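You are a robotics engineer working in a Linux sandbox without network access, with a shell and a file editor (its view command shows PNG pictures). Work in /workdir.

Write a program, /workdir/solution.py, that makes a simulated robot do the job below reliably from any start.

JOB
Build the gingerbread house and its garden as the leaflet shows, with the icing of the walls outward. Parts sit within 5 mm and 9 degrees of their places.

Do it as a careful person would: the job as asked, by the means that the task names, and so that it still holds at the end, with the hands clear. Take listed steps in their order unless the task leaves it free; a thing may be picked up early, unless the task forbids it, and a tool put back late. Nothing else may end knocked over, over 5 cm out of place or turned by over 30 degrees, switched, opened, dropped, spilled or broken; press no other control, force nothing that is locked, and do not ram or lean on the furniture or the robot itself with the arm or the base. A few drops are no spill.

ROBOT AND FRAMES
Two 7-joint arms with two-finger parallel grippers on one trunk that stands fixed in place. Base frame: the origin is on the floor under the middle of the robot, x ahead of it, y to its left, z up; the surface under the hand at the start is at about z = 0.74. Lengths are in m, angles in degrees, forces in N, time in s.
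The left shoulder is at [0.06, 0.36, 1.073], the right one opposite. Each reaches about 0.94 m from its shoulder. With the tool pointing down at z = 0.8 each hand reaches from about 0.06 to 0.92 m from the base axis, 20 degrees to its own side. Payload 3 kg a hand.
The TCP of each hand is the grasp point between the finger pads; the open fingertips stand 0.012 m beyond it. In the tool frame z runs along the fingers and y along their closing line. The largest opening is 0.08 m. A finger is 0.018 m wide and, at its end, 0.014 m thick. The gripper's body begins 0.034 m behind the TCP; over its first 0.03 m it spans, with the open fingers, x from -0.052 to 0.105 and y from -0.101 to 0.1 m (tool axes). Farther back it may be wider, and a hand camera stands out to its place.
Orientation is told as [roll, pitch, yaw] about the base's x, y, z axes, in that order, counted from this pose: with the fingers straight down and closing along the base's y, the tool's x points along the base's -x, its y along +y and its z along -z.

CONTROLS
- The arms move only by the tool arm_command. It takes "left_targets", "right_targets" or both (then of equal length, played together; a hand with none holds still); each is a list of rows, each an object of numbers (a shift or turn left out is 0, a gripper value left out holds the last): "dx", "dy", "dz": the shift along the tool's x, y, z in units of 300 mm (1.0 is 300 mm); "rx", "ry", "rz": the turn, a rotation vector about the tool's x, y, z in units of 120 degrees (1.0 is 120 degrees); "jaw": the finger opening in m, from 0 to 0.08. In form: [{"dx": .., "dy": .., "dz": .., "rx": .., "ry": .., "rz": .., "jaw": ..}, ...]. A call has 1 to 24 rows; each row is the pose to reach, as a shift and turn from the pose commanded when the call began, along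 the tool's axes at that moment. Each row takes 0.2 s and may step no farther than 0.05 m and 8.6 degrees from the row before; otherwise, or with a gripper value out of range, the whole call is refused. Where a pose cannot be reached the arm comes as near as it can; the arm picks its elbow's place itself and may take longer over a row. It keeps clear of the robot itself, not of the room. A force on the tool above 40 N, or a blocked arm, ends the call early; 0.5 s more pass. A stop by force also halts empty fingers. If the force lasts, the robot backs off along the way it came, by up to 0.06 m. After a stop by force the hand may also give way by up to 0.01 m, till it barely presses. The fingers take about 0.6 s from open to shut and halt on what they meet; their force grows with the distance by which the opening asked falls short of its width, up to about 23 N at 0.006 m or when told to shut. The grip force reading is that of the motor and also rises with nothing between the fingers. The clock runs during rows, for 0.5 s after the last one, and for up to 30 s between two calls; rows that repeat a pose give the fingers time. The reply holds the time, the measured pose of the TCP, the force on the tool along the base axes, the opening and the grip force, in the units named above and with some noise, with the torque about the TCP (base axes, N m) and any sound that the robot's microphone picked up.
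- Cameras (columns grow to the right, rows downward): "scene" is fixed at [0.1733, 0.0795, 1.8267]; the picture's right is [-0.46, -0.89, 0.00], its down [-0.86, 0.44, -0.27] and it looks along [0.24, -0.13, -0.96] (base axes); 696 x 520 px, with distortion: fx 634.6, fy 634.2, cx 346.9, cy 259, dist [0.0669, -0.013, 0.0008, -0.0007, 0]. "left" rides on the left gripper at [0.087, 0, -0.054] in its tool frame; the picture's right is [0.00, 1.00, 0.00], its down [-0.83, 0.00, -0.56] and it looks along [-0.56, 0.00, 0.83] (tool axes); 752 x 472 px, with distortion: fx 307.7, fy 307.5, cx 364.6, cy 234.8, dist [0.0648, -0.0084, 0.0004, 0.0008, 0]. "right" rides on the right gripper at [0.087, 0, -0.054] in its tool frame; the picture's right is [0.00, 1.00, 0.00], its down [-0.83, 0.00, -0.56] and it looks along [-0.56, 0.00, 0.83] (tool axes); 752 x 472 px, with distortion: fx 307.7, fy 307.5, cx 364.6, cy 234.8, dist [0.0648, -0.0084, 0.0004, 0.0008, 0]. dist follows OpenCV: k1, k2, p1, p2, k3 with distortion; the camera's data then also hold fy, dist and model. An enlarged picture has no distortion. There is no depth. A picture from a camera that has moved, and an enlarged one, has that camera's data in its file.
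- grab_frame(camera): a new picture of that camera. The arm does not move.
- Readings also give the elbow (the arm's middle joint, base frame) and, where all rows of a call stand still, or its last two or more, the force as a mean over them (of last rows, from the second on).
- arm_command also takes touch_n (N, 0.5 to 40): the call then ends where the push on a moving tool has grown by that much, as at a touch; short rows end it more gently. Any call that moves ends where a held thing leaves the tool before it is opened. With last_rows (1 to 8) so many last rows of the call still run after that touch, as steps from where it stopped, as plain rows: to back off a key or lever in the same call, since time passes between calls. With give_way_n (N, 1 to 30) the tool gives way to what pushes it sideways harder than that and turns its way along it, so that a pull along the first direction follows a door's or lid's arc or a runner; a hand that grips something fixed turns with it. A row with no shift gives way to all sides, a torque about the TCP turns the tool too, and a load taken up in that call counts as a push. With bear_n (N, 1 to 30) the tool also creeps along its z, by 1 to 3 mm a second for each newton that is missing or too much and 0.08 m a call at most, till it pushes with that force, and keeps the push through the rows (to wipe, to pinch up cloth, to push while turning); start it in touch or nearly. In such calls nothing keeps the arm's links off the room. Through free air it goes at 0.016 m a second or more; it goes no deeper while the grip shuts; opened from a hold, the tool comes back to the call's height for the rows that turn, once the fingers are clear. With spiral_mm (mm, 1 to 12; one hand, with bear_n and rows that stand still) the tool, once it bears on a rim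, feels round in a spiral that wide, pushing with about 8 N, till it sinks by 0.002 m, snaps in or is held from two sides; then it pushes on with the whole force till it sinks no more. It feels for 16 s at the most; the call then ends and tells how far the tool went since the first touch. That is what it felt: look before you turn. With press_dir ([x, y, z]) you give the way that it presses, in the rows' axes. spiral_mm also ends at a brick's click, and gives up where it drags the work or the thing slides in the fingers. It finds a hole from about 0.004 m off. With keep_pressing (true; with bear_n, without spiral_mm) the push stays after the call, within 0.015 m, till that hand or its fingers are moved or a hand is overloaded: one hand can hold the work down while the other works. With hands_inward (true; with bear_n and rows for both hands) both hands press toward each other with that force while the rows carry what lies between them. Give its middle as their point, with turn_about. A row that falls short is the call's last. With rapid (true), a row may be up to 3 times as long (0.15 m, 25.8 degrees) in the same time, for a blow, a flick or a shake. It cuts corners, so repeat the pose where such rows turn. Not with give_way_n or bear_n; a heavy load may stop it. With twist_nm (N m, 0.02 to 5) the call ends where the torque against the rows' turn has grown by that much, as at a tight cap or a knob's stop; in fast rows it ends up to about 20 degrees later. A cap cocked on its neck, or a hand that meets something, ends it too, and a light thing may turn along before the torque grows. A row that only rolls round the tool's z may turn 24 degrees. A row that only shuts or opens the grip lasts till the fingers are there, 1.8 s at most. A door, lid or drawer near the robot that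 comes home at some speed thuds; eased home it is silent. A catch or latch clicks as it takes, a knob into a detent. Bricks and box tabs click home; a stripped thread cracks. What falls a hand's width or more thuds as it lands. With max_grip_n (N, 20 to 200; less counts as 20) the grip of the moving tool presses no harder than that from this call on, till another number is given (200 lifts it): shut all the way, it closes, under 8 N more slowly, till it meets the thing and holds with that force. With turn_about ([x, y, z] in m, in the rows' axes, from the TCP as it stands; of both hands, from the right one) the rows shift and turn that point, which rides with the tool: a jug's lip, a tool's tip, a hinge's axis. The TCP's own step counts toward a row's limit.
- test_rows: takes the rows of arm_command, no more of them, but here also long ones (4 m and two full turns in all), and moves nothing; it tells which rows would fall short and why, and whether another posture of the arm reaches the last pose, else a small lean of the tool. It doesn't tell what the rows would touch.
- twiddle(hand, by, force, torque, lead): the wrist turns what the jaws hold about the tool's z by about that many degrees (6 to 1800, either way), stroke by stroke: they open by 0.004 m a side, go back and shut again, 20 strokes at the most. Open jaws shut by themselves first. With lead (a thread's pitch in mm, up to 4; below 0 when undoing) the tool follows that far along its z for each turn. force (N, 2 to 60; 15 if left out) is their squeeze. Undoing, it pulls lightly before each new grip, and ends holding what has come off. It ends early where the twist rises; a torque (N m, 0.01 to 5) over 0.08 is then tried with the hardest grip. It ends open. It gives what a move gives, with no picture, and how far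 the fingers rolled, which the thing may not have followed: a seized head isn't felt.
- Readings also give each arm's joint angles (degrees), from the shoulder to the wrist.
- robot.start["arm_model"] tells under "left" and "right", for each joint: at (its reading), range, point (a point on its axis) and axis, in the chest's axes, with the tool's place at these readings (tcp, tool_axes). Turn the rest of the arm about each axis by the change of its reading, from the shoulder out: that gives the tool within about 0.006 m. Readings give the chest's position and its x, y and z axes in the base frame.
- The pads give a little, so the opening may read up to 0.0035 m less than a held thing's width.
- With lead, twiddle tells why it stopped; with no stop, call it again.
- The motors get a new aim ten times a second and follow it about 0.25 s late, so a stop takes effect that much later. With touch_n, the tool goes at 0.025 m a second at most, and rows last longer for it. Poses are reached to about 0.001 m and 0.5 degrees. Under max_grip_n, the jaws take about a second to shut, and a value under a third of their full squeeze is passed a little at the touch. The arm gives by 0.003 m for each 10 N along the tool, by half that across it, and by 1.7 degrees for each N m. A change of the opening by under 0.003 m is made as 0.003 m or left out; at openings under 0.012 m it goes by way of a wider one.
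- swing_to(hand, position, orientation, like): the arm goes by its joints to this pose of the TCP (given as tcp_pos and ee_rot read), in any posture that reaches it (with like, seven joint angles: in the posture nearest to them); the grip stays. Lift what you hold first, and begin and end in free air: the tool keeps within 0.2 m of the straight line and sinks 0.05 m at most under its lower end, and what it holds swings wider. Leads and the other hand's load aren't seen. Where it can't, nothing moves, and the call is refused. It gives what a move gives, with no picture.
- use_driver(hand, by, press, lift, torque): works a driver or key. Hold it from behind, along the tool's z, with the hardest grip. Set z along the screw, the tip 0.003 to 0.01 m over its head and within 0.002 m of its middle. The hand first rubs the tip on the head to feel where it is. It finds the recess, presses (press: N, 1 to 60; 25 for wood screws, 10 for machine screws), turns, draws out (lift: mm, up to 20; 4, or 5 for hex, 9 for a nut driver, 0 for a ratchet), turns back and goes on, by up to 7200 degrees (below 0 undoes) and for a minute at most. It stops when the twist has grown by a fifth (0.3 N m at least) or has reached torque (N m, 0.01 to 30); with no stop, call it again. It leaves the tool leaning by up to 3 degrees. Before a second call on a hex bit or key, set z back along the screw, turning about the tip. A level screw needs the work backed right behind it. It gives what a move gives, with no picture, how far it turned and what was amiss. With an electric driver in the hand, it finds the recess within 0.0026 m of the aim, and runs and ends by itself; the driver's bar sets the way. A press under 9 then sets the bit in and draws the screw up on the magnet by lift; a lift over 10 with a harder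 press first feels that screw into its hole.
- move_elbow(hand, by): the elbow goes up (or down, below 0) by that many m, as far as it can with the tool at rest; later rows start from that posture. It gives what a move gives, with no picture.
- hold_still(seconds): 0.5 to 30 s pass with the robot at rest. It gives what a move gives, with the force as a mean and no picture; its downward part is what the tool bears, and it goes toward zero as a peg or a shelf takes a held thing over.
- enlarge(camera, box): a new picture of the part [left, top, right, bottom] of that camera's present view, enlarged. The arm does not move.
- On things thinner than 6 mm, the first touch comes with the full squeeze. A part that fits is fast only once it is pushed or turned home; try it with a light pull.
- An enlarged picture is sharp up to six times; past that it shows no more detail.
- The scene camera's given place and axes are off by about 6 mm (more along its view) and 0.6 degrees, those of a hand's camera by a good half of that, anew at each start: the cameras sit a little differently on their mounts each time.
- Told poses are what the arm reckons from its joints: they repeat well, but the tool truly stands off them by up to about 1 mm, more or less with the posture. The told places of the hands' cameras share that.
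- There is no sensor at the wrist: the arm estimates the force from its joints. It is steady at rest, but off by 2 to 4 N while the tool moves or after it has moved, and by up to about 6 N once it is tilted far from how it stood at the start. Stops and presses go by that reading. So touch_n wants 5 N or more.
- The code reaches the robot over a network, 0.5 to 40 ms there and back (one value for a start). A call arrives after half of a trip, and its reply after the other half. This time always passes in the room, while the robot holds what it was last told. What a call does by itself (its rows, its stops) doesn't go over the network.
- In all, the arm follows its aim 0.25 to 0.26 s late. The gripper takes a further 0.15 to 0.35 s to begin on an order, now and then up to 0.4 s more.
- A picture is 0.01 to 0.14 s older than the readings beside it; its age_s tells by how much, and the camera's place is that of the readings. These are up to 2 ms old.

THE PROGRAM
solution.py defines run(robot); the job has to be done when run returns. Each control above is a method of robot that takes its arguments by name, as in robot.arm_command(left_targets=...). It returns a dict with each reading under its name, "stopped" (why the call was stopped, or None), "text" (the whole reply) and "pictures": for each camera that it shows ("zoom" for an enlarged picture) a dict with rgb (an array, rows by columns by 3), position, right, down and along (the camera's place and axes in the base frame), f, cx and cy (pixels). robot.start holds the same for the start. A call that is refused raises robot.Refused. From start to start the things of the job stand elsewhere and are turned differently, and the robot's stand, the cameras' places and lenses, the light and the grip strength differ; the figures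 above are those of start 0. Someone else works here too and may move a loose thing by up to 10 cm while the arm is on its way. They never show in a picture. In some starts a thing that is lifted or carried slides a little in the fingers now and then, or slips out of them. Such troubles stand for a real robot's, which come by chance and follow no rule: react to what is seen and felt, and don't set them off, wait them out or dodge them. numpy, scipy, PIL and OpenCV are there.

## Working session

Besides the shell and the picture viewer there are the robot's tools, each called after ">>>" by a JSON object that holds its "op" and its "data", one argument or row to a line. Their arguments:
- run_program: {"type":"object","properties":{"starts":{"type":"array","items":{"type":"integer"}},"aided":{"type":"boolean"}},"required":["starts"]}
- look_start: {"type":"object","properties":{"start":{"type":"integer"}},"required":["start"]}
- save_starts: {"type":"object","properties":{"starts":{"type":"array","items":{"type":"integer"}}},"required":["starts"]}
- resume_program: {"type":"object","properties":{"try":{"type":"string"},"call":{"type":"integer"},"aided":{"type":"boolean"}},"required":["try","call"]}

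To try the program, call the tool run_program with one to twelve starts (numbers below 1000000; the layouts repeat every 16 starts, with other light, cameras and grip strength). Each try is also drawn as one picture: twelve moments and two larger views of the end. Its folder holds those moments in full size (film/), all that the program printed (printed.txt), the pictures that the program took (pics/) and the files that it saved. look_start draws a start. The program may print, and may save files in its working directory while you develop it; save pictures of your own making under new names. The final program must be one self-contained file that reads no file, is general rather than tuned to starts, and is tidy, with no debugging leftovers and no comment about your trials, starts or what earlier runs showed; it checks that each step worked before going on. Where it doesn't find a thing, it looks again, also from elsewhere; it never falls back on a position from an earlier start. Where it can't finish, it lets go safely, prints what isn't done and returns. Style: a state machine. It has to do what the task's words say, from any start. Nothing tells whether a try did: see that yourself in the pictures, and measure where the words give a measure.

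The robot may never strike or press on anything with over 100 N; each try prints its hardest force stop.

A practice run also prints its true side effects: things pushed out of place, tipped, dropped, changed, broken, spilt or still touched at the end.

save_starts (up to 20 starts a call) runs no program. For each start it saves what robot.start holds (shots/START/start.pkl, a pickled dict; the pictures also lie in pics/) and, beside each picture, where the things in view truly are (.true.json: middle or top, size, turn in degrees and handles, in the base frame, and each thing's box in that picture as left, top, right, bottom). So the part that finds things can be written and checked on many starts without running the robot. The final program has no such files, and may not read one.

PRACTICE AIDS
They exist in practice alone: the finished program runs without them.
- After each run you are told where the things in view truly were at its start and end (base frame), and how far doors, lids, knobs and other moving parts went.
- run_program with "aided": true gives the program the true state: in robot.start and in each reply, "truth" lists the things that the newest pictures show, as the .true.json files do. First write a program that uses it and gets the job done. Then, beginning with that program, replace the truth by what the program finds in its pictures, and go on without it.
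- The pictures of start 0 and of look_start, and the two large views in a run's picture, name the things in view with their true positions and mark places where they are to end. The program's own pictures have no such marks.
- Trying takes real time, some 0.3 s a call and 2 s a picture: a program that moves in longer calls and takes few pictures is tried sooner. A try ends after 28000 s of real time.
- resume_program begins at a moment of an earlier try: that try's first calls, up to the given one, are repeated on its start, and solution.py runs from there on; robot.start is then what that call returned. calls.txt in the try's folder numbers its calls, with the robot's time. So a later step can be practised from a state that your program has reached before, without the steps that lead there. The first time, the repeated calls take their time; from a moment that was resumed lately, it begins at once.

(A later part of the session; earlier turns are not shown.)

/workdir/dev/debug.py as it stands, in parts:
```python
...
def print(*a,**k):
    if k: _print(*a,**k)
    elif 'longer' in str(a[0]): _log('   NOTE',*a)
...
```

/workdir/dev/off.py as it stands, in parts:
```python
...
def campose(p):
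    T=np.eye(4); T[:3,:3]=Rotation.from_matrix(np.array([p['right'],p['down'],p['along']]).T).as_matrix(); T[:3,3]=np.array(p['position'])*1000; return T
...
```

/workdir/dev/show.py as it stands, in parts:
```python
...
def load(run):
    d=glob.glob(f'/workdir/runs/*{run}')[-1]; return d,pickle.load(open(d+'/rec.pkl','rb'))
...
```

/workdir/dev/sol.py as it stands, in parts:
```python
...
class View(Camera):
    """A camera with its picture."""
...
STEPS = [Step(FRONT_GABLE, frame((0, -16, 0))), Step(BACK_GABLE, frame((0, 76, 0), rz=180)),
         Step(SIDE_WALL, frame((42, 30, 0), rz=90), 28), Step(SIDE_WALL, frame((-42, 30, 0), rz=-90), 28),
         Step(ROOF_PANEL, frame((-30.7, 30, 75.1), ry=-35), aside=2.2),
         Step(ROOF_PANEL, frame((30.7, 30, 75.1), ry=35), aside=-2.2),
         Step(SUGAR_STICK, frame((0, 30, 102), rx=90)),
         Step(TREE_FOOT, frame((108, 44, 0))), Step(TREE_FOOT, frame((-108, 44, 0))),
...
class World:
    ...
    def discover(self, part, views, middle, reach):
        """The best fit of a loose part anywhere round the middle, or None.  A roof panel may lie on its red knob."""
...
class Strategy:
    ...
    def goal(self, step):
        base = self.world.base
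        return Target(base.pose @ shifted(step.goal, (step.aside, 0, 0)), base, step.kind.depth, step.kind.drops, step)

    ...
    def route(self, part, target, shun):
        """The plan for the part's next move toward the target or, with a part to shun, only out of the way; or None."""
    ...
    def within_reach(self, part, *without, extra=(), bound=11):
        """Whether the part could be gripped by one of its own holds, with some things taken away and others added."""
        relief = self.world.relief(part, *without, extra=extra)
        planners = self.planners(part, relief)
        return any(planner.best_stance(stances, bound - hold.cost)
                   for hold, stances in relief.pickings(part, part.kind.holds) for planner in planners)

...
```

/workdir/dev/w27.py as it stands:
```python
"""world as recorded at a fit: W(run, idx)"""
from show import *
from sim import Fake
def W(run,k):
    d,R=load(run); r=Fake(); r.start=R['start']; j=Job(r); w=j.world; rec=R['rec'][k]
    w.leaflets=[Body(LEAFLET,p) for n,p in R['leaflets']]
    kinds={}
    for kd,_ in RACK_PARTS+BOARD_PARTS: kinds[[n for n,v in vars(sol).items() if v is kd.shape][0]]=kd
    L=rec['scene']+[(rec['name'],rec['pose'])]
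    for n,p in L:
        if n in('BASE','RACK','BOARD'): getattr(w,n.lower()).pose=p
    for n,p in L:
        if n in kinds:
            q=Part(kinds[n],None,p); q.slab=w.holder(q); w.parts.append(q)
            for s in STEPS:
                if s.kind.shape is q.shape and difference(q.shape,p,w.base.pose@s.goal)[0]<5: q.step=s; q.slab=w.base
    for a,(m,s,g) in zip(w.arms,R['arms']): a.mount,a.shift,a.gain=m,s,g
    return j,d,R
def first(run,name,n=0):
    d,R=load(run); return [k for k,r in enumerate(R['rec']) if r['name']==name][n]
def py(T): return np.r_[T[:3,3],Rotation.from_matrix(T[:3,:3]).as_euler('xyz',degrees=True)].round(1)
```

View /workdir/pics/a.png

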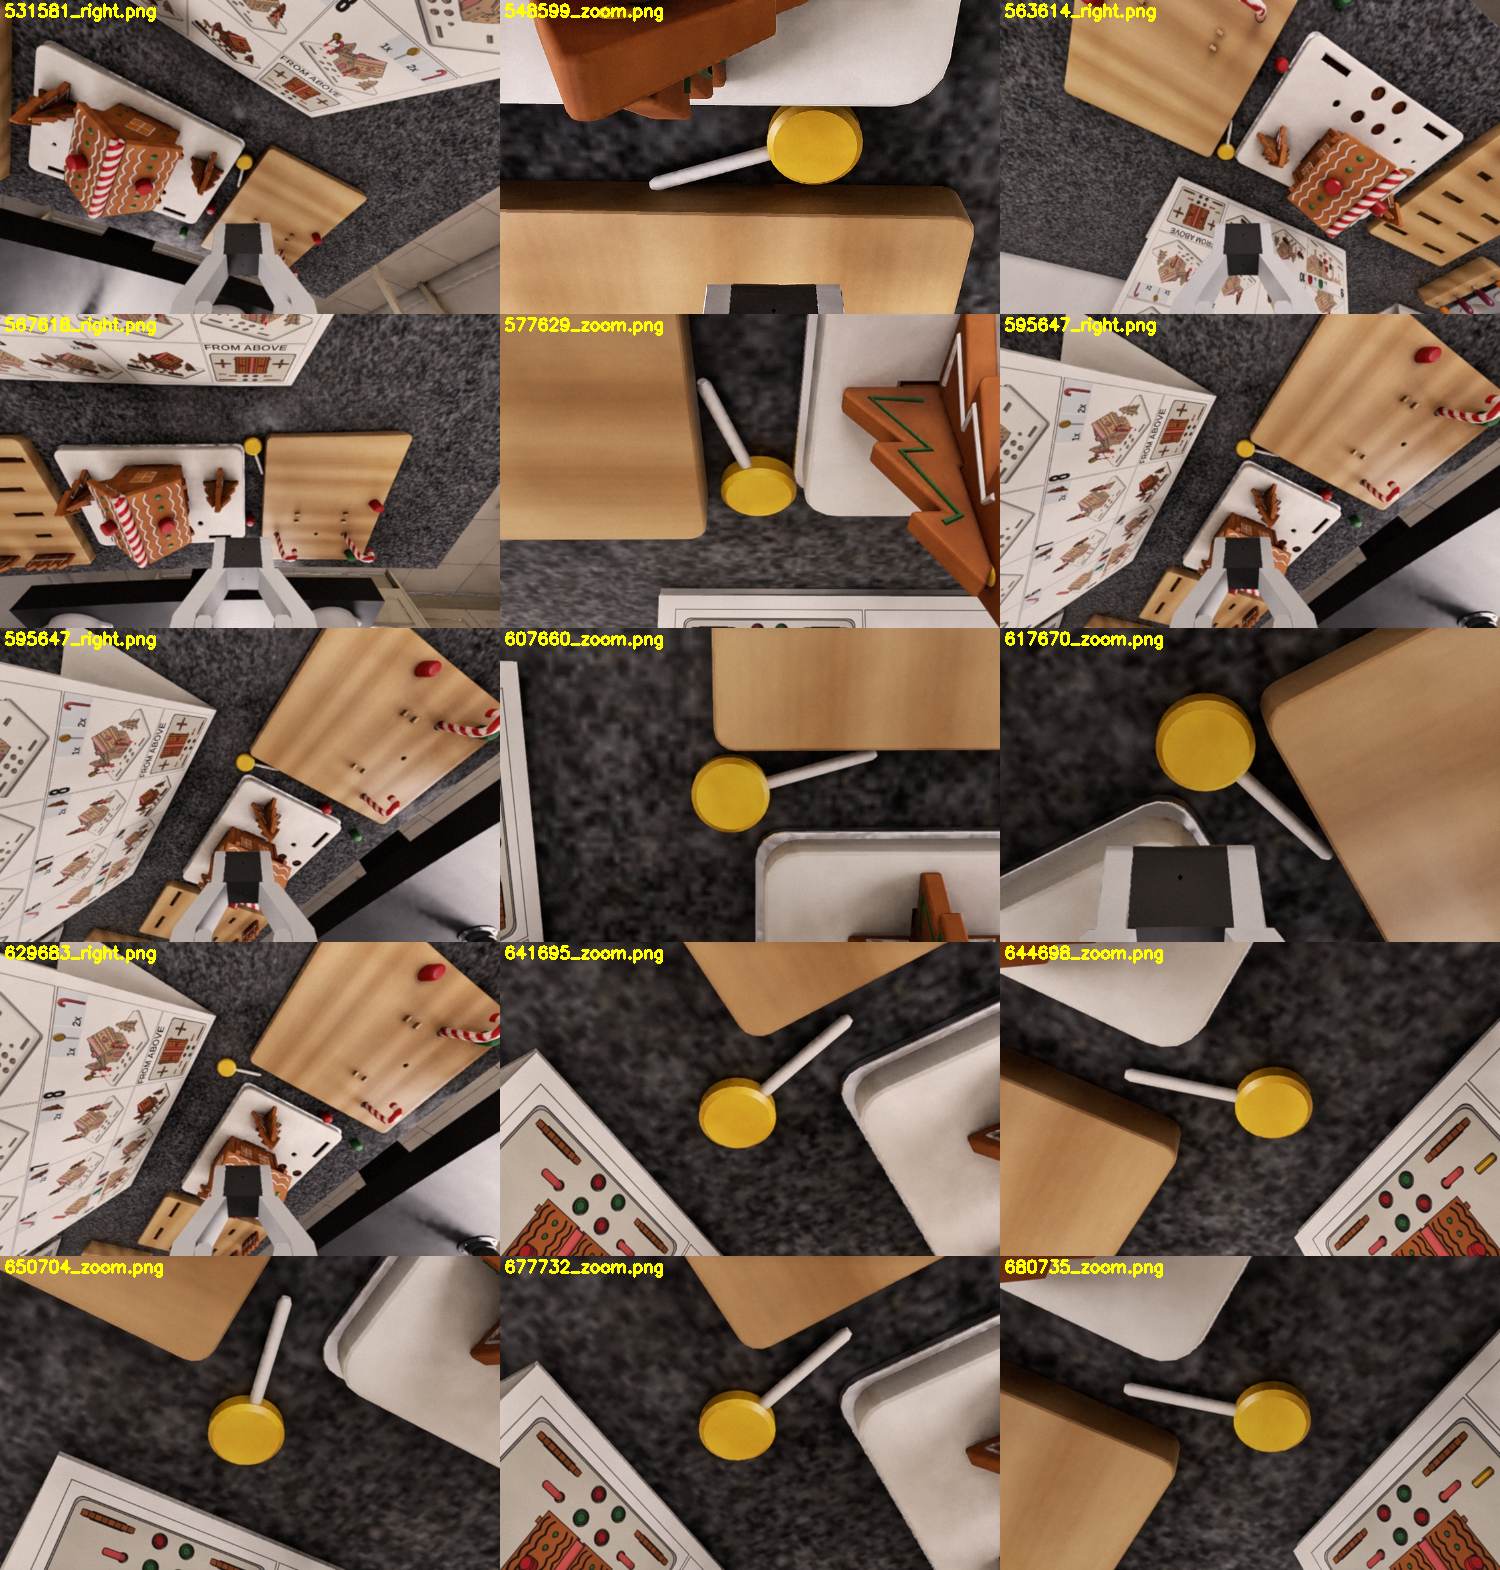

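```bash
cd /workdir/dev; grep -l "Strategy(" *.py | tail -5; f=$(ls -t $(grep -l "Strategy(" t*.py) | head -1); echo $f; cat $f; cat off.py | head -70; grep -n "enlarge\|grab_frame" ../runs/076_start186/calls.txt | awk '{print $1,$2,$4}' | cut -d: -f2 | sed -n '55,80p' | tr '\n' ';'; cat ../runs/076_start186/pics/695_zoom.json
```

```text
final_071.py
final_076.py
old_sol.py
sol.py
sol_old.py
final_076.py
"""Builds the gingerbread house and its garden.

The job is a state machine (class Job): survey the table, then for each part of the leaflet
find it, plan a grip, pick it, carry it, seat it and verify it.  Things are found by fitting
their shapes to the pictures of the hand cameras, which are calibrated on the holes of the base.

Lengths are in mm and angles in degrees; a pose is a 4x4 matrix in the robot's base frame.
"""
import itertools
from collections import namedtuple
from enum import Enum
from functools import cache, cached_property, lru_cache, partial

import cv2
import numpy as np
from scipy import ndimage
from scipy.optimize import least_squares
from scipy.spatial import ConvexHull
from scipy.spatial.transform import Rotation


# ------------------------------------------------------------------------------------- geometry

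def frame(place=(0, 0, 0), rx=0.0, ry=0.0, rz=0.0):
    """The pose at a place, turned about x, y and z in that order."""
    pose = np.eye(4)
    pose[:3, :3] = Rotation.from_euler("xyz", [rx, ry, rz], degrees=True).as_matrix()
    pose[:3, 3] = place
    return pose


def twist(vector):
    """The pose (or poses) of a shift and a rotation vector."""
    vector = np.asarray(vector, float)
    pose = np.zeros(vector.shape[:-1] + (4, 4))
    pose[..., :3, :3] = Rotation.from_rotvec(vector[..., 3:], degrees=True).as_matrix()
    pose[..., :3, 3] = vector[..., :3]
    pose[..., 3, 3] = 1
    return pose


def offset(origin, pose):
    """The shift and the rotation vector that lead from origin to pose, in the axes of origin."""
    step = inverse(origin) @ pose
    return np.r_[step[:3, 3], Rotation.from_matrix(step[:3, :3]).as_rotvec(degrees=True)]


def inverse(pose):
    return np.linalg.inv(pose)


def moved(pose, points):
    """The points, given in the frame of a pose (or of several), in the frame outside it."""
    points = np.asarray(points, float)
    if pose.ndim == 2:
        return points @ pose[:3, :3].T + pose[:3, 3]
    return points @ pose[:, :3, :3].transpose(0, 2, 1) + pose[:, None, :3, 3]


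def shifted(pose, shift):
    pose = pose.copy()
    pose[..., :3, 3] += shift
    return pose


def raised(pose, height):
    return shifted(pose, (0, 0, height))


def norm(vectors):
    return np.linalg.norm(vectors, axis=-1)


def unit(vectors):
    return vectors / (norm(vectors)[..., None] + 1e-12)


def angle(a, b):
    return np.degrees(np.arccos(np.clip((unit(np.asarray(a, float)) * unit(np.asarray(b, float))).sum(-1), -1, 1)))


def heading(vector):
    return np.degrees(np.arctan2(vector[1], vector[0]))


def ramp(value, zero, one):
    return np.clip((value - zero) / (one - zero), 0, 1)


UP = np.array([0.0, 0.0, 1.0])
DOWN = frame(ry=180)
HALF_TURN = frame(rz=180)


# --------------------------------------------------------------------------------------- shapes

GINGER, WOOD, RED, GREEN, YELLOW, WHITE, DARK = (1 << bit for bit in range(7))
STRIPED = RED | WHITE

Rim = namedtuple("Rim", "point tangent outward faces colour")


class Shape:
    """A solid made of convex pieces, each a cloud of corners with a colour, and of dark holes in its top.

    It looks the same after each of spins equal turns about its z.
    """

    def __init__(self, pieces, holes=(), spins=1, spacing=2.5, rim_above=-np.inf):
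        self.pieces = [np.asarray(corners, float) for corners, _ in pieces]
        self.colours = np.array([colour for _, colour in pieces])
        self.corners = np.vstack(self.pieces)
        self.centre = (self.corners.min(0) + self.corners.max(0)) / 2
        self.radius = norm(self.corners - self.centre).max()
        self.holes = holes
        self.spins = np.array([frame(rz=360 * k / spins) for k in range(spins)])
        self.hulls = [ConvexHull(corners) for corners in self.pieces]
        self.planes = [np.unique(hull.equations.round(5), axis=0) for hull in self.hulls]
        samples = [sample for hull, colour in zip(self.hulls, self.colours)
                   for sample in self._edges(hull, colour, spacing) if sample[0][2] > rim_above]
        samples += [sample for hole in holes for sample in self._hole(hole)]
        self.rim = Rim(*(np.array(column) for column in zip(*samples)))
        self.core, self.core_colour = self._core()

    @staticmethod
    def _edges(hull, colour, spacing):
        for face, (corners, neighbours) in enumerate(zip(hull.simplices, hull.neighbors)):
            for opposite, other in enumerate(neighbours):
                normals = hull.equations[[face, other], :3]
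                if other > face and normals[0] @ normals[1] < 0.9999:
                    a, b = hull.points[np.delete(corners, opposite)]
                    for point in along(a, b, spacing):
                        yield point, unit(b - a), normals.sum(0), normals, colour

    @staticmethod
    def _hole(outline):
        for a, b in zip(outline, np.roll(outline, -1, 0)):
            outward = np.cross(unit(b - a), UP)
            for point in along(a, b, 3.0):
                yield point, unit(b - a), outward, (UP - 1.5 * outward, -UP), DARK

    def _core(self):
        """Points spread through the solid, with their colours."""
        random = np.random.default_rng(0)
        share = np.array([hull.area for hull in self.hulls])
        points, colours = [], []
        for corners, planes, colour, count in zip(self.pieces, self.planes, self.colours, 80 * share / share.sum()):
            cloud = random.uniform(corners.min(0), corners.max(0), (2000, 3))
            cloud = cloud[(cloud @ planes[:, :3].T + planes[:, 3]).max(1) < -1.0]
            gap = norm(cloud - cloud.mean(0))
            for _ in range(max(int(count), 6)):
                points.append(cloud[np.argmax(gap)])
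                colours.append(colour)
                gap = np.minimum(gap, norm(cloud - points[-1]))
        return np.array(points), np.array(colours)

    def squashed(self, axis, ratio):
        """The shape as it is when pressed to a share of its width along an axis."""
        return Shape([(corners + (ratio - 1) * np.outer((corners - self.centre) @ axis, axis), colour)
                      for corners, colour in zip(self.pieces, self.colours)], spins=len(self.spins))

    @cached_property
    def skin(self):
        """The corners, and points along the edges and over the faces."""
        faces = [along(start, end, 5.0) for hull in self.hulls for a, b, c in hull.points[hull.simplices]
                 for start, end in zip(np.linspace(a, b, 24), np.linspace(a, c, 24))]
        return np.vstack([thinned(self.corners, 2.0), thinned(self.rim.point, 3.5), thinned(np.vstack(faces), 8.0)])


class Body:
    """A shape at a pose."""

    def __init__(self, shape, pose=None):
        self.shape, self.pose = shape, pose

    @property
    def centre(self):
        return moved(self.pose, self.shape.centre)


def difference(shape, pose, other):
    """How far the shape's middle is shifted between two poses, and the least angle by which it is turned."""
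    shift = norm(moved(pose, shape.centre) - moved(other, shape.centre))
    if len(shape.spins) > 2:
        turn = angle(pose[:3, 2], other[:3, 2])
        return shift, min(turn, 180 - turn) if shape is STICK else turn
    return shift, min(norm(offset(pose @ spin, other)[3:]) for spin in shape.spins)


def along(a, b, spacing):
    count = max(1, int(round(norm(b - a) / spacing)))
    return a + (np.arange(count)[:, None] + 0.5) / count * (b - a)


def thinned(points, spacing):
    return points[np.unique(np.round(points / spacing), axis=0, return_index=True)[1]]


def box(xs, ys, zs):
    return np.array(list(itertools.product(xs, ys, zs)), float)


def turned(profile, sides=20):
    """The corners of a solid of revolution about z, from (radius, height) pairs."""
    turns = np.arange(sides) * 2 * np.pi / sides
    return np.array([(r * np.cos(a), r * np.sin(a), z) for r, z in profile for a in turns])


def rod(a, b, radius):
    axis = unit(np.subtract(b, a))
    side = unit(np.cross(axis, (0.0, 1.0, 0.0)))
    ring = turned([(radius, 0)], 12) @ np.array([side, np.cross(axis, side), axis])
    return np.vstack([ring + a, ring + b])


def slab(half_x, half_y, radius, bottom, top=0.0):
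    ring = turned([(radius, bottom), (radius, top)], 16) @ frame(rz=11.25)[:3, :3]
    return ring + np.sign(ring) * (half_x - radius, half_y - radius, 0)


def biscuit(middles, sides=(), tab=None):
    """A plate in the xz plane, from the right halves of its middle pieces and from its pieces on the right."""
    outlines = [[(sign * x, z) for x, z in half for sign in (1, -1)] for half in middles]
    outlines += [[(sign * x, z) for x, z in side] for side in sides for sign in (1, -1)]
    pieces = [[(x, y, z) for x, z in outline for y in (-4, 4)] for outline in outlines]
    if tab:
        pieces.append(np.vstack([box((-tab, tab), (-4, 4), (0, -11)), box((3 - tab, tab - 3), (-1.5, 1.5), (-14,))]))
    return Shape([(corners, GINGER) for corners in pieces], spins=2)


def slot(x, y, half_x, half_y):
    return np.array([(x + i * half_x, y + j * half_y, -1.3) for i, j in ((1, 1), (-1, 1), (-1, -1), (1, -1))])


def bore(x, y, radius):
    return turned([(radius, -1.3)], 16 if radius > 4 else 10) + (x, y, 0)


def cane():
    bend = [(12 - 12 * np.cos(a), 0, 46 + 12 * np.sin(a)) for a in np.linspace(0, np.pi, 7)]
    spine = np.array([(0, 0, -14)] + bend + [(24, 0, 39.5)], float)
    return Shape([(rod(a - unit(b - a) * (a[2] > 0), b, 4.9), STRIPED) for a, b in zip(spine, spine[1:])])


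GABLE = biscuit([[(46, 0), (46, 63.3), (2.2, 94)]],
                [[(46, 38), (58.5, 45.5), (56, 56.3), (46, 63.3)],
                 [(58.5, 45.5), (66.5, 57.5), (61, 61.5), (56, 56.3)]], tab=30)
WALL = biscuit([[(41, 0), (41, 60)]], tab=24)
FENCE = biscuit([[(38, 0), (38, 24)]], [[(x - 9.5, 24), (x + 9.5, 24), (x, 32)] for x in (9.5, 28.5)], tab=22)
LOWER_TREE = biscuit([[(31, 0), (31, 2), (17, 22)], [(25.5, 22), (20, 31)]],
                     [[(4.6, 31), (20, 31), (12, 44), (4.6, 44)], [(4.6, 44), (19.5, 44), (7.3, 64), (4.6, 64)]], tab=14)
UPPER_TREE = biscuit([[(20, 31), (12, 44)], [(19.5, 44), (0.3, 76)]],
                     [[(4.6, 0), (31, 0), (31, 2), (17, 22), (4.6, 22)], [(4.6, 22), (25.5, 22), (20, 31), (4.6, 31)]])
ROOF = Shape([(turned([(10, 7), (10, 19.5), (8, 22)]), RED), (box((-33, 33), (-62, 62), (0, 7)), GINGER)],
             spins=2)
STICK = Shape([(turned([(7, -60), (7, 60)]), STRIPED)], spins=24)
CANE = cane()
LOLLIPOP = Shape([(moved(frame(rx=90), turned([(13, -5), (15, -3), (15, 3), (13, 5)], 28)), YELLOW),
                  (turned([(1.2, -58), (2.2, -56.8), (2.2, -14)], 10), WHITE)], spins=2)
GUMDROP_PROFILE = [(8.5, 0), (9, 1), (8.6, 14), (7.8, 17.5), (6.2, 20)]
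RED_GUMDROP = Shape([(turned(GUMDROP_PROFILE), RED)], spins=24)
GREEN_GUMDROP = Shape([(turned(GUMDROP_PROFILE), GREEN)], spins=24)

# Where a wall has its icing; and for each iced plate, the frame in which it has its icing there too.
WALL_FACE = box(np.arange(-34, 35, 1.5), (-4.1,), np.arange(6, 55, 1.5))
AS_WALL = {GABLE: np.eye(4), WALL: np.eye(4), ROOF: frame((30, 0, 3.5), rx=-90, rz=90)}

BASE_HOLES = ([slot(0, y, 30.5, 4.25) for y in (-16, 76)] + [bore(-116, -38, 2.8)]
              + [hole for side in (-1, 1) for hole in (
                  slot(42 * side, 30, 4.25, 24.5), slot(108 * side, 44, 14.5, 4.25), slot(98 * side, -90, 22.5, 4.25),
                  bore(21 * side, -52, 9.7), bore(21 * side, -90, 9.7), bore(62 * side, -52, 5.1))])
BASE_HEIGHT, TRAY_HEIGHT = 20.0, 18.0
BASE = Shape([(slab(146.8, 106.8, 15, -BASE_HEIGHT), WHITE), (slab(150, 110, 15, -BASE_HEIGHT, -15), WHITE)],
             BASE_HOLES, spacing=8, rim_above=-0.1)
RACK = Shape([(slab(110, 145, 8, -TRAY_HEIGHT), WOOD)], spacing=6)
BOARD = Shape([(slab(110, 145, 8, -TRAY_HEIGHT), WOOD)]
              + [(box((x - 4, x + 4), (y - 2.5, y + 2.5), (0, 8)), 0) for x in (-45, 45) for y in (-27.5, -8.5)],
              spacing=6)
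LEAFLET = Shape([([(x, y, z) for x in (-230, 230) for y, z in ((0, 0), (120, 275), (150, 275), (260, 0))], WHITE)],
                spacing=50)
NEIGHBOURS = Shape([(box((-700, -160), (-250, 400), (-TRAY_HEIGHT, 60)), 0)], spacing=200)

FINGER = Shape([(box((-9, 9), (0, 14.5), (-7, 12)), DARK),
                (np.vstack([box((-9, 9), (2, 15), (-7,)), box((-10.5, 10.5), (2, 26), (-25, -34))]), WHITE)])
PALM = Shape([(np.vstack([box((-19, 19), (-101, 101), (-34,)), box((-31, 31), (-101, 101), (-100, -110))]), WHITE),
              (box((-52, -20), (-16, 16), (-46, -82)), DARK),
              ([(x, y, -h) for x, h in ((76, 62), (97, 49), (111, 69), (91, 83)) for y in (-14, 14)], DARK),
              ([(x, y, -h) for x, h in ((25, 88), (25, 102), (80, 66), (90, 80)) for y in (-10, 10)], DARK),
              (turned([(46, -105), (46, -160)], 12), WHITE)], spacing=4)


# --------------------------------------------------------------------------------------- vision

def likeness(rgb, white=None):
    """How much each pixel looks like each of the seven colours, from 0 to 1.

    Unless it is told how bright white is, white is judged against the rest of its row.
    """
    hue, sat, val = np.moveaxis(cv2.cvtColor(rgb / np.float32(255), cv2.COLOR_RGB2HSV), -1, 0)
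    dull = 0.33 if white else np.clip(0.75 * sat.max(-1, keepdims=True), 0.33, 0.45)
    white = white or np.maximum(rgb.min(-1).max(-1, keepdims=True), 110)
    hue = (hue + 60) % 360 - 60
    lit = ramp(val, 0.04, 0.1)
    pale = rgb.min(-1) / white
    past_red = ramp(hue - np.minimum(5 + 14 * val, 12), -2.5, 2.5)
    past_ginger = ramp(hue - 15 * sat - 12 * val, 7.5, 13)
    past_wood = ramp(hue + 30 * sat, 56, 62) * ramp(hue + 15 * sat, 42, 47)
    past_yellow = ramp(hue, 65, 85)
    return np.stack([past_red * (1 - past_ginger) * ramp(sat, 0.3, 0.5) * lit,
                     past_ginger * (1 - past_wood) * ramp(sat, 0.2, 0.32) * ramp(val, 0.08, 0.2),
                     (1 - past_red) * ramp(hue, -25, -15) * ramp(sat, 0.22, 0.42) * ramp(val, 0.08, 0.18),
                     past_yellow * ramp(hue, 185, 165) * ramp(sat, 0.15, 0.3) * lit,
                     past_wood * (1 - past_yellow) * ramp(sat, 0.25, 0.4) * ramp(val, 0.09, 0.17),
                     ramp(pale, 0.42, 0.68) * ramp(sat, dull, dull - 0.13),
                     ramp(pale, 0.62, 0.36)], -1).astype(np.float32)


def channels(colour):
    """The seven flags of a colour, or of each of several."""
    return (np.asarray(colour)[..., None] >> np.arange(7) & 1).astype(np.float32)


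def in_glare(body, colour, behind):
    """The colours, with that of wood added to ginger on a body that faces the light, unless wood lies behind."""
    faces_up = abs(body.pose[2, np.argmin(np.ptp(body.shape.corners, axis=0))]) > 0.6
    return colour | WOOD * (faces_up & (colour == GINGER) & (behind != WOOD))


def cast(origin, rays, bodies):
    """For each ray: how far it gets, which of the bodies it meets (-1 for none) and the colour there."""
< truncated lines 337-2497 >
...ew.origin - self.route.target.mouth, UP) < 70:
            if world.follow(world.base, [view]):
                self.seat_pose = world.base.pose @ inverse(before) @ self.seat_pose
                self.drift = world.anchor(view, self.seat_pose[:3, 3])
            elif not self.base_checked:
                self.base_checked = not world.recheck()
                raise Setback("the base was not seen in its place")
        return view

    def looks_at_place(self):
        """The same, after the view of the other hand if that still stands by as a witness."""
        views = [self.look_at_place()]
        if self.witnessed:
            place = moved(self.seat_pose, self.part.shape.centre)
            views.insert(0, self.arm.other.look(place, self.part.shape.radius + 55))
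            self.world.anchor(views[0], place)
        return views

    def has_turned(self, views, margin):
        """Whether the views show the part to have turned in the fingers, as clearly as the margin asks."""
        self.check_hold()
        part, tool, scene = self.part, self.drift @ self.arm.tool, self.world.scene(self.part)
        believed = fit(part, views, scene, (0.5, 0.4, 0.5, 0.4, 0.6, 0.4), (2.5, 1.5), tool)
        rival = max((fit(Body(part.shape, tool @ frame(ry=turn) @ self.arm.held), views, scene, (1, 0.3, 1, 0.4, 4, 0.4),
                         (5, 3, 1.5), tool) for turn in self.SLIP_TURNS), key=lambda found: found.quality * found.support)
        return (rival.quality > believed.quality + margin and rival.support > (1 + margin) * believed.support + 20 * margin
                and difference(part.kind.shape, rival.pose, part.pose)[1] > 8)

    def refit(self, views, turns):
        """Finds in the views how the held part sits in the fingers; it may have slid, or made one of the turns."""
        self.check_hold()
        arm, part, scene = self.arm, self.part, self.world.scene(self.part)
        tool = self.drift @ arm.tool
        guesses = [(0, reconsidered(part.kind, part.pose, views, scene)), (0.06, raised(part.pose, -7)),
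                   (0.1, raised(part.pose, -14))]
        guesses += [(0.08, tool @ frame(ry=turn) @ arm.held) for turn in turns]
        spread = np.array([2, 0.6, 2, 2.5, 5, 2.5]) * (1 if len(views) > 1 else 0.3)
        fits = [(fit(Body(part.shape, pose), views, scene, spread, (6, 4, 2.5, 1.5), tool), doubt)
                for doubt, pose in guesses]
        found = max(fits, key=lambda pair: pair[0].quality - pair[1] * (1 + 20 / (pair[0].support + 1)))[0]
        if found.quality > 0.35:
            arm.held = inverse(tool) @ found.pose

    def align(self):
        """Checks the part against its place, and lowers it to just over the mouth."""
        depth = self.route.target.depth
        self.check_hold()
        turned_away = self.has_turned([self.look_at_place()], 0.2 if self.measures else 0.08)
        if (turned_away or self.hold_doubted) and self.measures < 2:
            return State.MEASURE
        if self.height < depth + 25 or (self.failures > 1 and not self.route.target.slab):
            return State.SEAT
        self.arm.move(self.tool_at(self.height - 4, True), 3, touch=8)
        self.height = depth + 12
        self.arm.move(self.tool_at(self.height, True), 2.5, touch=7)
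        return State.ALIGN

    def measure(self):
        """Finds how the part sits in the fingers, with the other hand's camera looking at it from the side."""
        world, arm, part = self.world, self.arm, self.part
        self.height = max(self.height, self.route.target.depth + 32)
        arm.move(self.tool_at(self.height, True), 5, touch=10)
        view = self.look_at_place()
        self.check_hold()
        witness = world.planner(arm.other)
        witness.others = np.array([arm.joints, self.stance.joints])
        views = world.examine(part, view, witness)
        self.refit(views, self.SLIP_TURNS)
        self.hold_doubted, self.witnessed, self.measures = False, len(views) > 1, self.measures + 1
        return State.ALIGN

    def seat(self):
        """Lowers the part gently into its place; after two misses, each time a little to another side."""
        arm, target, drop = self.arm, self.route.target, self.stance.drop
        self.seatings += 1
        if self.seatings > 2:
            self.drift = shifted(self.drift, 1.4 * frame(rz=120 * self.seatings)[:3, 0])
        if not target.slab and self.failures:
            arm.glide(self.tool_at(drop), 1.5, 7)
            return State.RELEASE
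        if target.turn:
            arm.move(self.tool_at(self.height - 2), 2, touch=10)
        arm.move(self.tool_at(max(target.depth, drop) + 5), 2, touch=7)
        goal = self.tool_at(drop)
        if not arm.glide(goal, 1.5, 7, self.tool_at(max(target.depth, drop) + 3)) and arm.tool[2, 3] > goal[2, 3] + 2:
            arm.glide(goal, 1.0, 9)
        self.check_hold()
        self.short = arm.tool[2, 3] - goal[2, 3]
        if self.short > np.clip(target.depth - 5.5 - drop, 2.5 if target.slab else 7, 8):
            raise Setback(f"the part was held up {self.short:.0f} mm over its place")
        if target.depth and self.seatings < 4 and self.has_turned(self.looks_at_place(), 0.2):
            raise Setback("the part has turned in the fingers")
        return State.RELEASE

    def straighten(self):
        """Rights the lollipop that leans in its hole, without lifting it."""
        self.seat_pose, self.wide = self.stance.tool @ self.arm.held, self.route.hold.width + 2 * self.stance.gap
        self.short, self.witnessed = 0, False
        self.look_at_place()
        self.arm.move(self.tool_at(0), 1.2, touch=10)
        self.check_hold()
        return State.RELEASE

    def open_and_rise(self):
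        arm = self.arm
        if arm.load:
            arm.load.shape, arm.load = arm.load.kind.shape, None
        arm.grip(self.wide)
        arm.move(backed_off(arm.tool, self.way), 5)
        arm.move(shifted(arm.tool, 35 * self.way), 10)
        self.way = UP

    def release(self):
        """Lets go.  The lollipop is first leaned on the rim of its wide hole, so that it does not topple across it."""
        arm, part, target = self.arm, self.part, self.route.target
        if part.kind is LOLLY and target.step:
            across = unit(np.cross(arm.tool[:3, 1], UP))
            arm.glide(shifted(arm.tool, across * np.copysign(3.3, -across @ self.origin.pose[:3, 2])), 1.2)
        part.pose, part.slab, part.detours = self.seat_pose, target.slab, part.detours + (not target.step)
        self.open_and_rise()
        if target is self.origin:
            self.last_seen, self.searches = self.world.base.centre, 0
            return State.SEARCH
        return State.VERIFY if target.step else State.CHOOSE

    def verify(self):
        """Checks that the part sits in its place: from the hands as they stand and, in any doubt, from the side."""
        world, part = self.world, self.part
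        views = self.looks_at_place()
        part.pose = shifted(self.seat_pose, -self.step.aside * world.base.pose[:3, 0])
        found, bar = world.judge(part, views), 0.6
        if found.quality < bar or self.short > 2 or not world.in_place(found.pose, self.step, True):
            found = world.judge(part, world.examine(part, views[-1]))
            bar = 0.45 if self.short > 2 else 0.2 if part.kind.depth > 10 else 0.38
        if found.quality < bar or not world.in_place(found.pose, self.step, self.strict):
            self.redone += 1
            self.condemn(part, found)
            raise Setback("the part does not sit in its place")
        part.pose, part.step = found.pose, self.step
        return State.NEXT

    def condemn(self, part, found):
        """Takes back the belief that the part is built in."""
        near = norm(found.pose[:3, 3] - part.pose[:3, 3]) < 12 and part.kind.depth > 10
        part.pose, part.slab, part.step = found.pose if found.quality > 0.4 else None, part.slab if near else None, None

    def inspect(self):
        """Looks over the whole house from the top down, and does again what is no longer in its place.

        A part cannot have moved while one that rests on it is still in its place.
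        """
        world = self.world
        self.inspections += 1
        if self.inspections > 4:
            return State.PARK
        points = np.vstack([part.marks[::8] for part in world.parts])
        views = world.views_of(points, world.scene(), 4, (300,), (30, 50), None)
        if not world.follow(world.base, views) and world.recheck():
            return State.INSPECT
        for view in views:
            world.anchor(view, world.base.centre)
        faults = {}
        for part in (part for step in STEPS[::-1] for part in world.parts if part.step is step):
            if any(part.bears(other) for other in world.parts if other not in faults):
                continue
            found, strict = world.judge(part, views), part.kind is LOLLY and self.inspections < 3
            if found.quality < 0.45 or not world.in_place(found.pose, part.step, strict):
                closer = world.examine(part, None)
                found = world.judge(part, closer)
                missing = any(fill < 0.4 and shown > 0.3 for fill, shown in (view.fill(part, world.scene(part))
                                                                             for view in closer))
                if missing or (found.quality > 0.5 and not world.in_place(found.pose, part.step, strict)):
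                    faults[part] = found
        for part, found in faults.items():
            print(f"{part.kind.name}: no longer in its place")
            self.condemn(part, found)
        return State.NEXT if self.steps_left() else State.PARK

    # When things go wrong, and at the end.

    def recover(self):
        """After a setback: tries again with the part if it is still held, or puts it back; else begins the step anew."""
        arm = self.arm
        if not self.surveyed:
            return State.SURVEY if self.setbacks < 3 else State.PARK
        if arm and arm.load and arm.gripping():
            if self.height and norm((arm.tool @ arm.held - self.seat_pose)[:2, 3]) < 15:
                arm.move(raised(arm.tool, max(self.tool_at(self.height)[2, 3] - arm.tool[2, 3], 0)), 3)
            self.hold_doubted = True
            self.failures += {State.HAND_OVER: 3, State.CARRY: 2}.get(self.failed, 1)
            if self.failures >= 5 or (self.setbacks >= self.PATIENCE and self.route.target.step):
                arm.mishaps.append(self.route.pick.tool)
                self.check_hold()
                tried = self.route.target is self.origin
                self.origin = self.strategy.refuge(arm, self.route.hold.width, self.origin, tried)
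                self.route, self.failures, self.seatings = self.route._replace(target=self.origin, relay=None), 0, 0
            return State.HAND_OVER if self.route.relay else State.CARRY
        if arm and arm.load:
            self.part.pose, self.part.slab, self.last_seen, self.searches = None, None, arm.tool[:3, 3], 0
            arm.glide(raised(arm.tool, 5), 5)
            self.open_and_rise()
            return State.SEARCH
        if arm and arm.tool[2, 3] < self.world.table + 160:
            self.open_and_rise()
        return State.CHOOSE if self.step else State.INSPECT

    def let_go(self):
        """Lowers what is still held until it touches something, and leaves it there."""
        if self.arm and self.arm.load:
            self.arm.glide(raised(self.arm.tool, self.world.table + 15 - self.arm.tool[2, 3]), 3, touch=6)
            self.open_and_rise()
        return State.PARK

    def park(self):
        for arm in self.world.arms:
            self.world.park(arm)
        return State.DONE


def run(robot):
    Job(robot).run()
"""offline helpers"""
import pickle,time,sys,os
from sol import *
np.set_printoptions(precision=2,suppress=True,linewidth=170)
def campose(p):
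    T=np.eye(4); T[:3,:3]=Rotation.from_matrix(np.array([p['right'],p['down'],p['along']]).T).as_matrix(); T[:3,3]=np.array(p['position'])*1000; return T
def toolpose(rep,h): return frame(np.array(rep[h+'_tcp_pos'])*1000,*rep[h+'_ee_rot'])@DOWN
def handbodies(T,w): return [Body(PALM,T),Body(FINGER,T@frame((0,w/2,0))),Body(FINGER,T@HALF_TURN@frame((0,w/2,0)))]
def mkview(e,corr=None,gain=1):
    T=campose(e['p']); T=T if corr is None else corr(e['h'],T)
    return View(e['p'],T,handbodies(toolpose(e['rep'],e['h']),e['rep'][e['h']+'_grip_width']*1000),gain)
def draw(view,bodies,scene=None,zoom=1,crop=None,edges=False,size=None):
    im=np.clip(view.rgb,0,255).astype(np.uint8)[...,::-1].copy(); o=np.zeros(2)
    if crop is not None:
        c,ins=view.project(crop.centre[None]); r=1.35*crop.shape.radius*view.focus[0]/norm(crop.centre-view.origin)+6
        if size: zoom=size/(2*r)
        o=c[0]-r; n=size or int(2*r*zoom)
        im=cv2.warpAffine(im,np.array([[zoom,0,-o[0]*zoom],[0,zoom,-o[1]*zoom]],float),(n,n),flags=cv2.INTER_CUBIC)
    elif zoom!=1: im=cv2.warpAffine(im,np.array([[zoom,0,0],[0,zoom,0]],float),(int(im.shape[1]*zoom),int(im.shape[0]*zoom)),flags=cv2.INTER_CUBIC)
    for b in bodies:
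        sc=[x for x in (scene if scene is not None else bodies) if x is not b and x.shape is not b.shape or norm(x.centre-b.centre)>12]
        pts=view.outline(b,sc)[1]
        for u in view.project(pts)[0]: cv2.circle(im,tuple(((u-o)*zoom*8).astype(int)),6,(255,255,0),-1,cv2.LINE_AA,3)
        if edges and (e:=view.edges(b,sc,2)):
            for u in view.project(e.seen)[0]: cv2.circle(im,tuple(((u-o)*zoom*8).astype(int)),6,(255,0,255),-1,cv2.LINE_AA,3)
    return im
def grid(ims,cols,f='/workdir/pics/a.png',scale=1):
    h=max(i.shape[0] for i in ims);w=max(i.shape[1] for i in ims);rows=-(-len(ims)//cols)
    M=np.zeros((h*rows,w*cols,3),np.uint8)
    for k,i in enumerate(ims): M[k//cols*h:k//cols*h+i.shape[0],k%cols*w:k%cols*w+i.shape[1]]=i
    if scale!=1: M=cv2.resize(M,None,fx=scale,fy=scale,interpolation=cv2.INTER_AREA)
    cv2.imwrite(f,M)
def label(im,s): cv2.putText(im,s,(2,12),0,.42,(0,0,0),3); cv2.putText(im,s,(2,12),0,.42,(0,255,255),1); return im
def py(T): return np.r_[T[:3,3],Rotation.from_matrix(T[:3,:3]).as_euler('xyz',degrees=True)]
277 452.2 grab_frame;282 461.0 enlarge;293 483.9 grab_frame;297 489.3 grab_frame;302 494.5 grab_frame;308 504.3 enlarge;311 509.6 enlarge;316 516.3 enlarge;327 537.6 grab_frame;332 544.3 grab_frame;337 549.5 grab_frame;343 562.1 enlarge;352 580.0 grab_frame;356 584.7 grab_frame;360 590.7 grab_frame;365 595.8 grab_frame;370 601.4 enlarge;379 617.2 grab_frame;383 621.8 grab_frame;387 627.6 grab_frame;392 633.0 grab_frame;396 640.8 enlarge;400 647.6 enlarge;408 670.4 enlarge;424 700.0 grab_frame;427 704.8 grab_frame;{"position": [0.5992, -0.2275, 0.9165], "right": [-0.8653, 0.5013, -0.0004], "down": [0.4119, 0.7113, 0.5694], "along": [0.2857, 0.4926, -0.822], "f": 809.8, "cx": 377.9, "cy": 237.8, "age_s": 0.035}
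```

```bash
cd /workdir/dev; for f in $(ls -t $(grep -l "\.route(" *.py | grep -v "sol\|final") | head -2); do echo "== $f"; head -c 1800 $f; done; grep -l "def world\|def mkworld\|def job\|def restore" *.py | grep -v "sol\|final"; python - <<'E'
import pickle
R=pickle.load(open('/workdir/runs/072_start170/rec.pkl','rb')); print(R.keys())
E
```

```text
== 70_job_075.py


# ------------------------------------------------------------------------------------------ job

State = Enum("State", "SURVEY NEXT CHOOSE SEARCH STUDY PLAN DRAG PICK HAND_OVER CARRY ALIGN MEASURE SEAT "
                      "STEADY STRAIGHTEN RELEASE VERIFY INSPECT RECOVER LET_GO PARK DONE")


class Job:
    """The state machine.  Each state is a method that returns the next state or raises a Setback.

    Any other error counts as a setback too, so that the job never ends with a part left in the hand.
    """

    PATIENCE = 12
    SLIP_TURNS = (-32, -17, 17, 32)

    def __init__(self, robot):
        self.world = World(Rig(robot))
        self.strategy = Strategy(self.world)
        self.surveyed, self.inspections = False, 0
        # The present step: the part that it needs, and the part that is being moved for it.
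        self.step, self.setbacks, self.searches, self.redone = None, 0, 0, 0
        self.needed = self.part = self.last_seen = None
        # The present move: its plan, where the part came from, and how it is being set down.
        self.route = self.origin = self.arm = self.wide = None
        self.stance = self.seat_pose = self.height = self.failed = None
        self.way, self.drift, self.failures, self.seatings, self.measures, self.short = UP, np.eye(4), 0, 0, 0, 0.0
        self.hold_doubted = self.witnessed = self.base_checked = False

    def run(self):
        state = State.SURVEY
        while state is not State.DONE:
            try:
                state = getattr(self, state.name.lower())()
            except Exception as setback:
                print(f"{self.step.kind.name if self.step else 'table'}, {state.name.lower()}: {setback}")
                self.setbacks, self.failed = self.setbacks + 1, state
                following = Stat== t44.py
from t40 import *
from t42 import describe
d,R=load('041_start103')
L=[(k,r) for k,r in enumerate(R['rec']) if r['name']=='LOLLIPOP' and r['who']=='refine']
ims=[]
for k,r in L[::3]:
    j,d,R=W('041_start103',k); p=j.world.parts[-1]; vs=views(d,r)
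    f=j.world.fit_loose(p,vs); print(k,py(r['pose']),py(f.pose),round(f.quality,2),round(heading(-f.pose[:3,2]),1))
p.pose=f.pose; print(describe(j,p,STEPS[11]))
c=CASES[1]; k=lastfit(*c); j,d,R=W(c[0],k); p=j.world.parts[-1]; print(describe(j,p,STEPS[11]))
c=CASES[0]; k=lastfit(*c); j,d,R=W(c[0],k); p=j.world.parts[-1]; print(j.strategy.route(p,j.strategy.goal(STEPS[6]),None).pick.cost)
drop.py
mk.py
sim.py
x_state.py
dict_keys(['rec', 'parts', 'slabs', 'leaflets', 'arms', 'start', 'homes'])
```

```bash
cd /workdir/dev; head -c 1500 t40.py; echo; cat > t113.py <<'E'
import json
src=open('t40.py').read().split("if __name__")[0]; exec(src)
d,R=load('072_start170')
k=[k for k,r in enumerate(R['rec']) if r['name']=='LOLLIPOP' and r['state']=='study' and r['step']==11][0]
j,d,R=W('072_start170',k); w=j.world; p=w.parts[-1]; print(p.kind.name,py(p.pose),[py(s.pose) for s in w.slabs])
V=[]
for n in('732_zoom','735_zoom'):
    f='/workdir/runs/076_start186/pics/'+n; q=json.load(open(f+'.json')); q['rgb']=cv2.imread(f+'.png')[...,::-1]
    V.append(View(q,campose(q),[],1))
p.slab=None; p.pose=None
f=w.discover(p,V,np.array([640,-130,745.]),80); print(f.quality,py(f.pose)); p.pose=f.pose
for det in (8,0):
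    p.detours=det; t=time.time(); r=j.strategy.route(p,j.strategy.goal(STEPS[11]),None)
    print(det,r and (round(r.cost,1),r.arm.name,py(r.target.pose),bool(r.relay)),round(time.time()-t,1),j.strategy.within_reach(p))
E
timeout 100 python t113.py
```

```text
from w27 import *
from sim import topview
import re
def lastfit(run,pattern,n=0):
    d,R=load(run); L=open(d+'/log.txt').read().split('\n')
    i=[k for k,l in enumerate(L) if pattern in l][n]
    while not re.match(r'\s+#\d+ (refine|fit_part|judge)',L[i]): i-=1
    return int(L[i].split()[0][1:])
CASES=[('041_start96','no grip would do',0),('041_start90','no grip would do',0),('041_start90','no grip would do',10),('041_start93','no grip would bring',0),('041_start93','no grip would do',0),('041_start102','no grip would do',0),('041_start103','no grip would do',0)]
if __name__=='__main__':
    ims=[]
    for c in CASES:
        k=lastfit(*c); j,d,R=W(c[0],k); r=R['rec'][k]; print(c,k,r['name'],py(r['pose']))
        sh=getattr(sol,r['name']); b=Body(sh,r['pose']); cc=b.centre
        tv=topview(j.world,1.25,(cc[0]-150,cc[0]+150),(cc[1]-150,cc[1]+150)); ims.append(label(cv2.resize(tv,(380,380)),c[0][4:]+' '+r['name']))
        for v in views(d,r)[:1]: ims.append(cv2.resize(draw(v,[b],unpack(r['scene'])),(600,380)))
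    rows=[np.hstack(ims[i:i+4]) if len(ims[i:i+4])==4 else np.hstack(ims[i:i+2]+[ims[i]*0,ims[i+1]*0]) for i in range(0,len(ims),4)]
    cv2.imwrite('/workdir/pics/a.png',np.vstack(rows))

lollipop [ 546.9 -132.9  754.5  -68.9  -54.1  -91.3] [array([515. ,  30. , 759.5,  -0. ,   0. , -90.1]), array([494.4, 324.5, 757.5,   0. ,  -0. , -90.1]), array([ 494.4, -264.5,  757.5,    0. ,    0. ,  -90.1])]
0.8997999697963576 [ 665.6 -128.3  746.7   90.4   -0.   106. ]
8 (np.float64(15.9), 'left', array([477.2, 146. , 803.9,  -0. ,   0. , -90.1]), True) 5.3 True
0 (np.float64(3.1), 'right', array([ 584.5, -279.9,  762.5,   90. ,    0. ,   44.9]), False) 10.2 True
```

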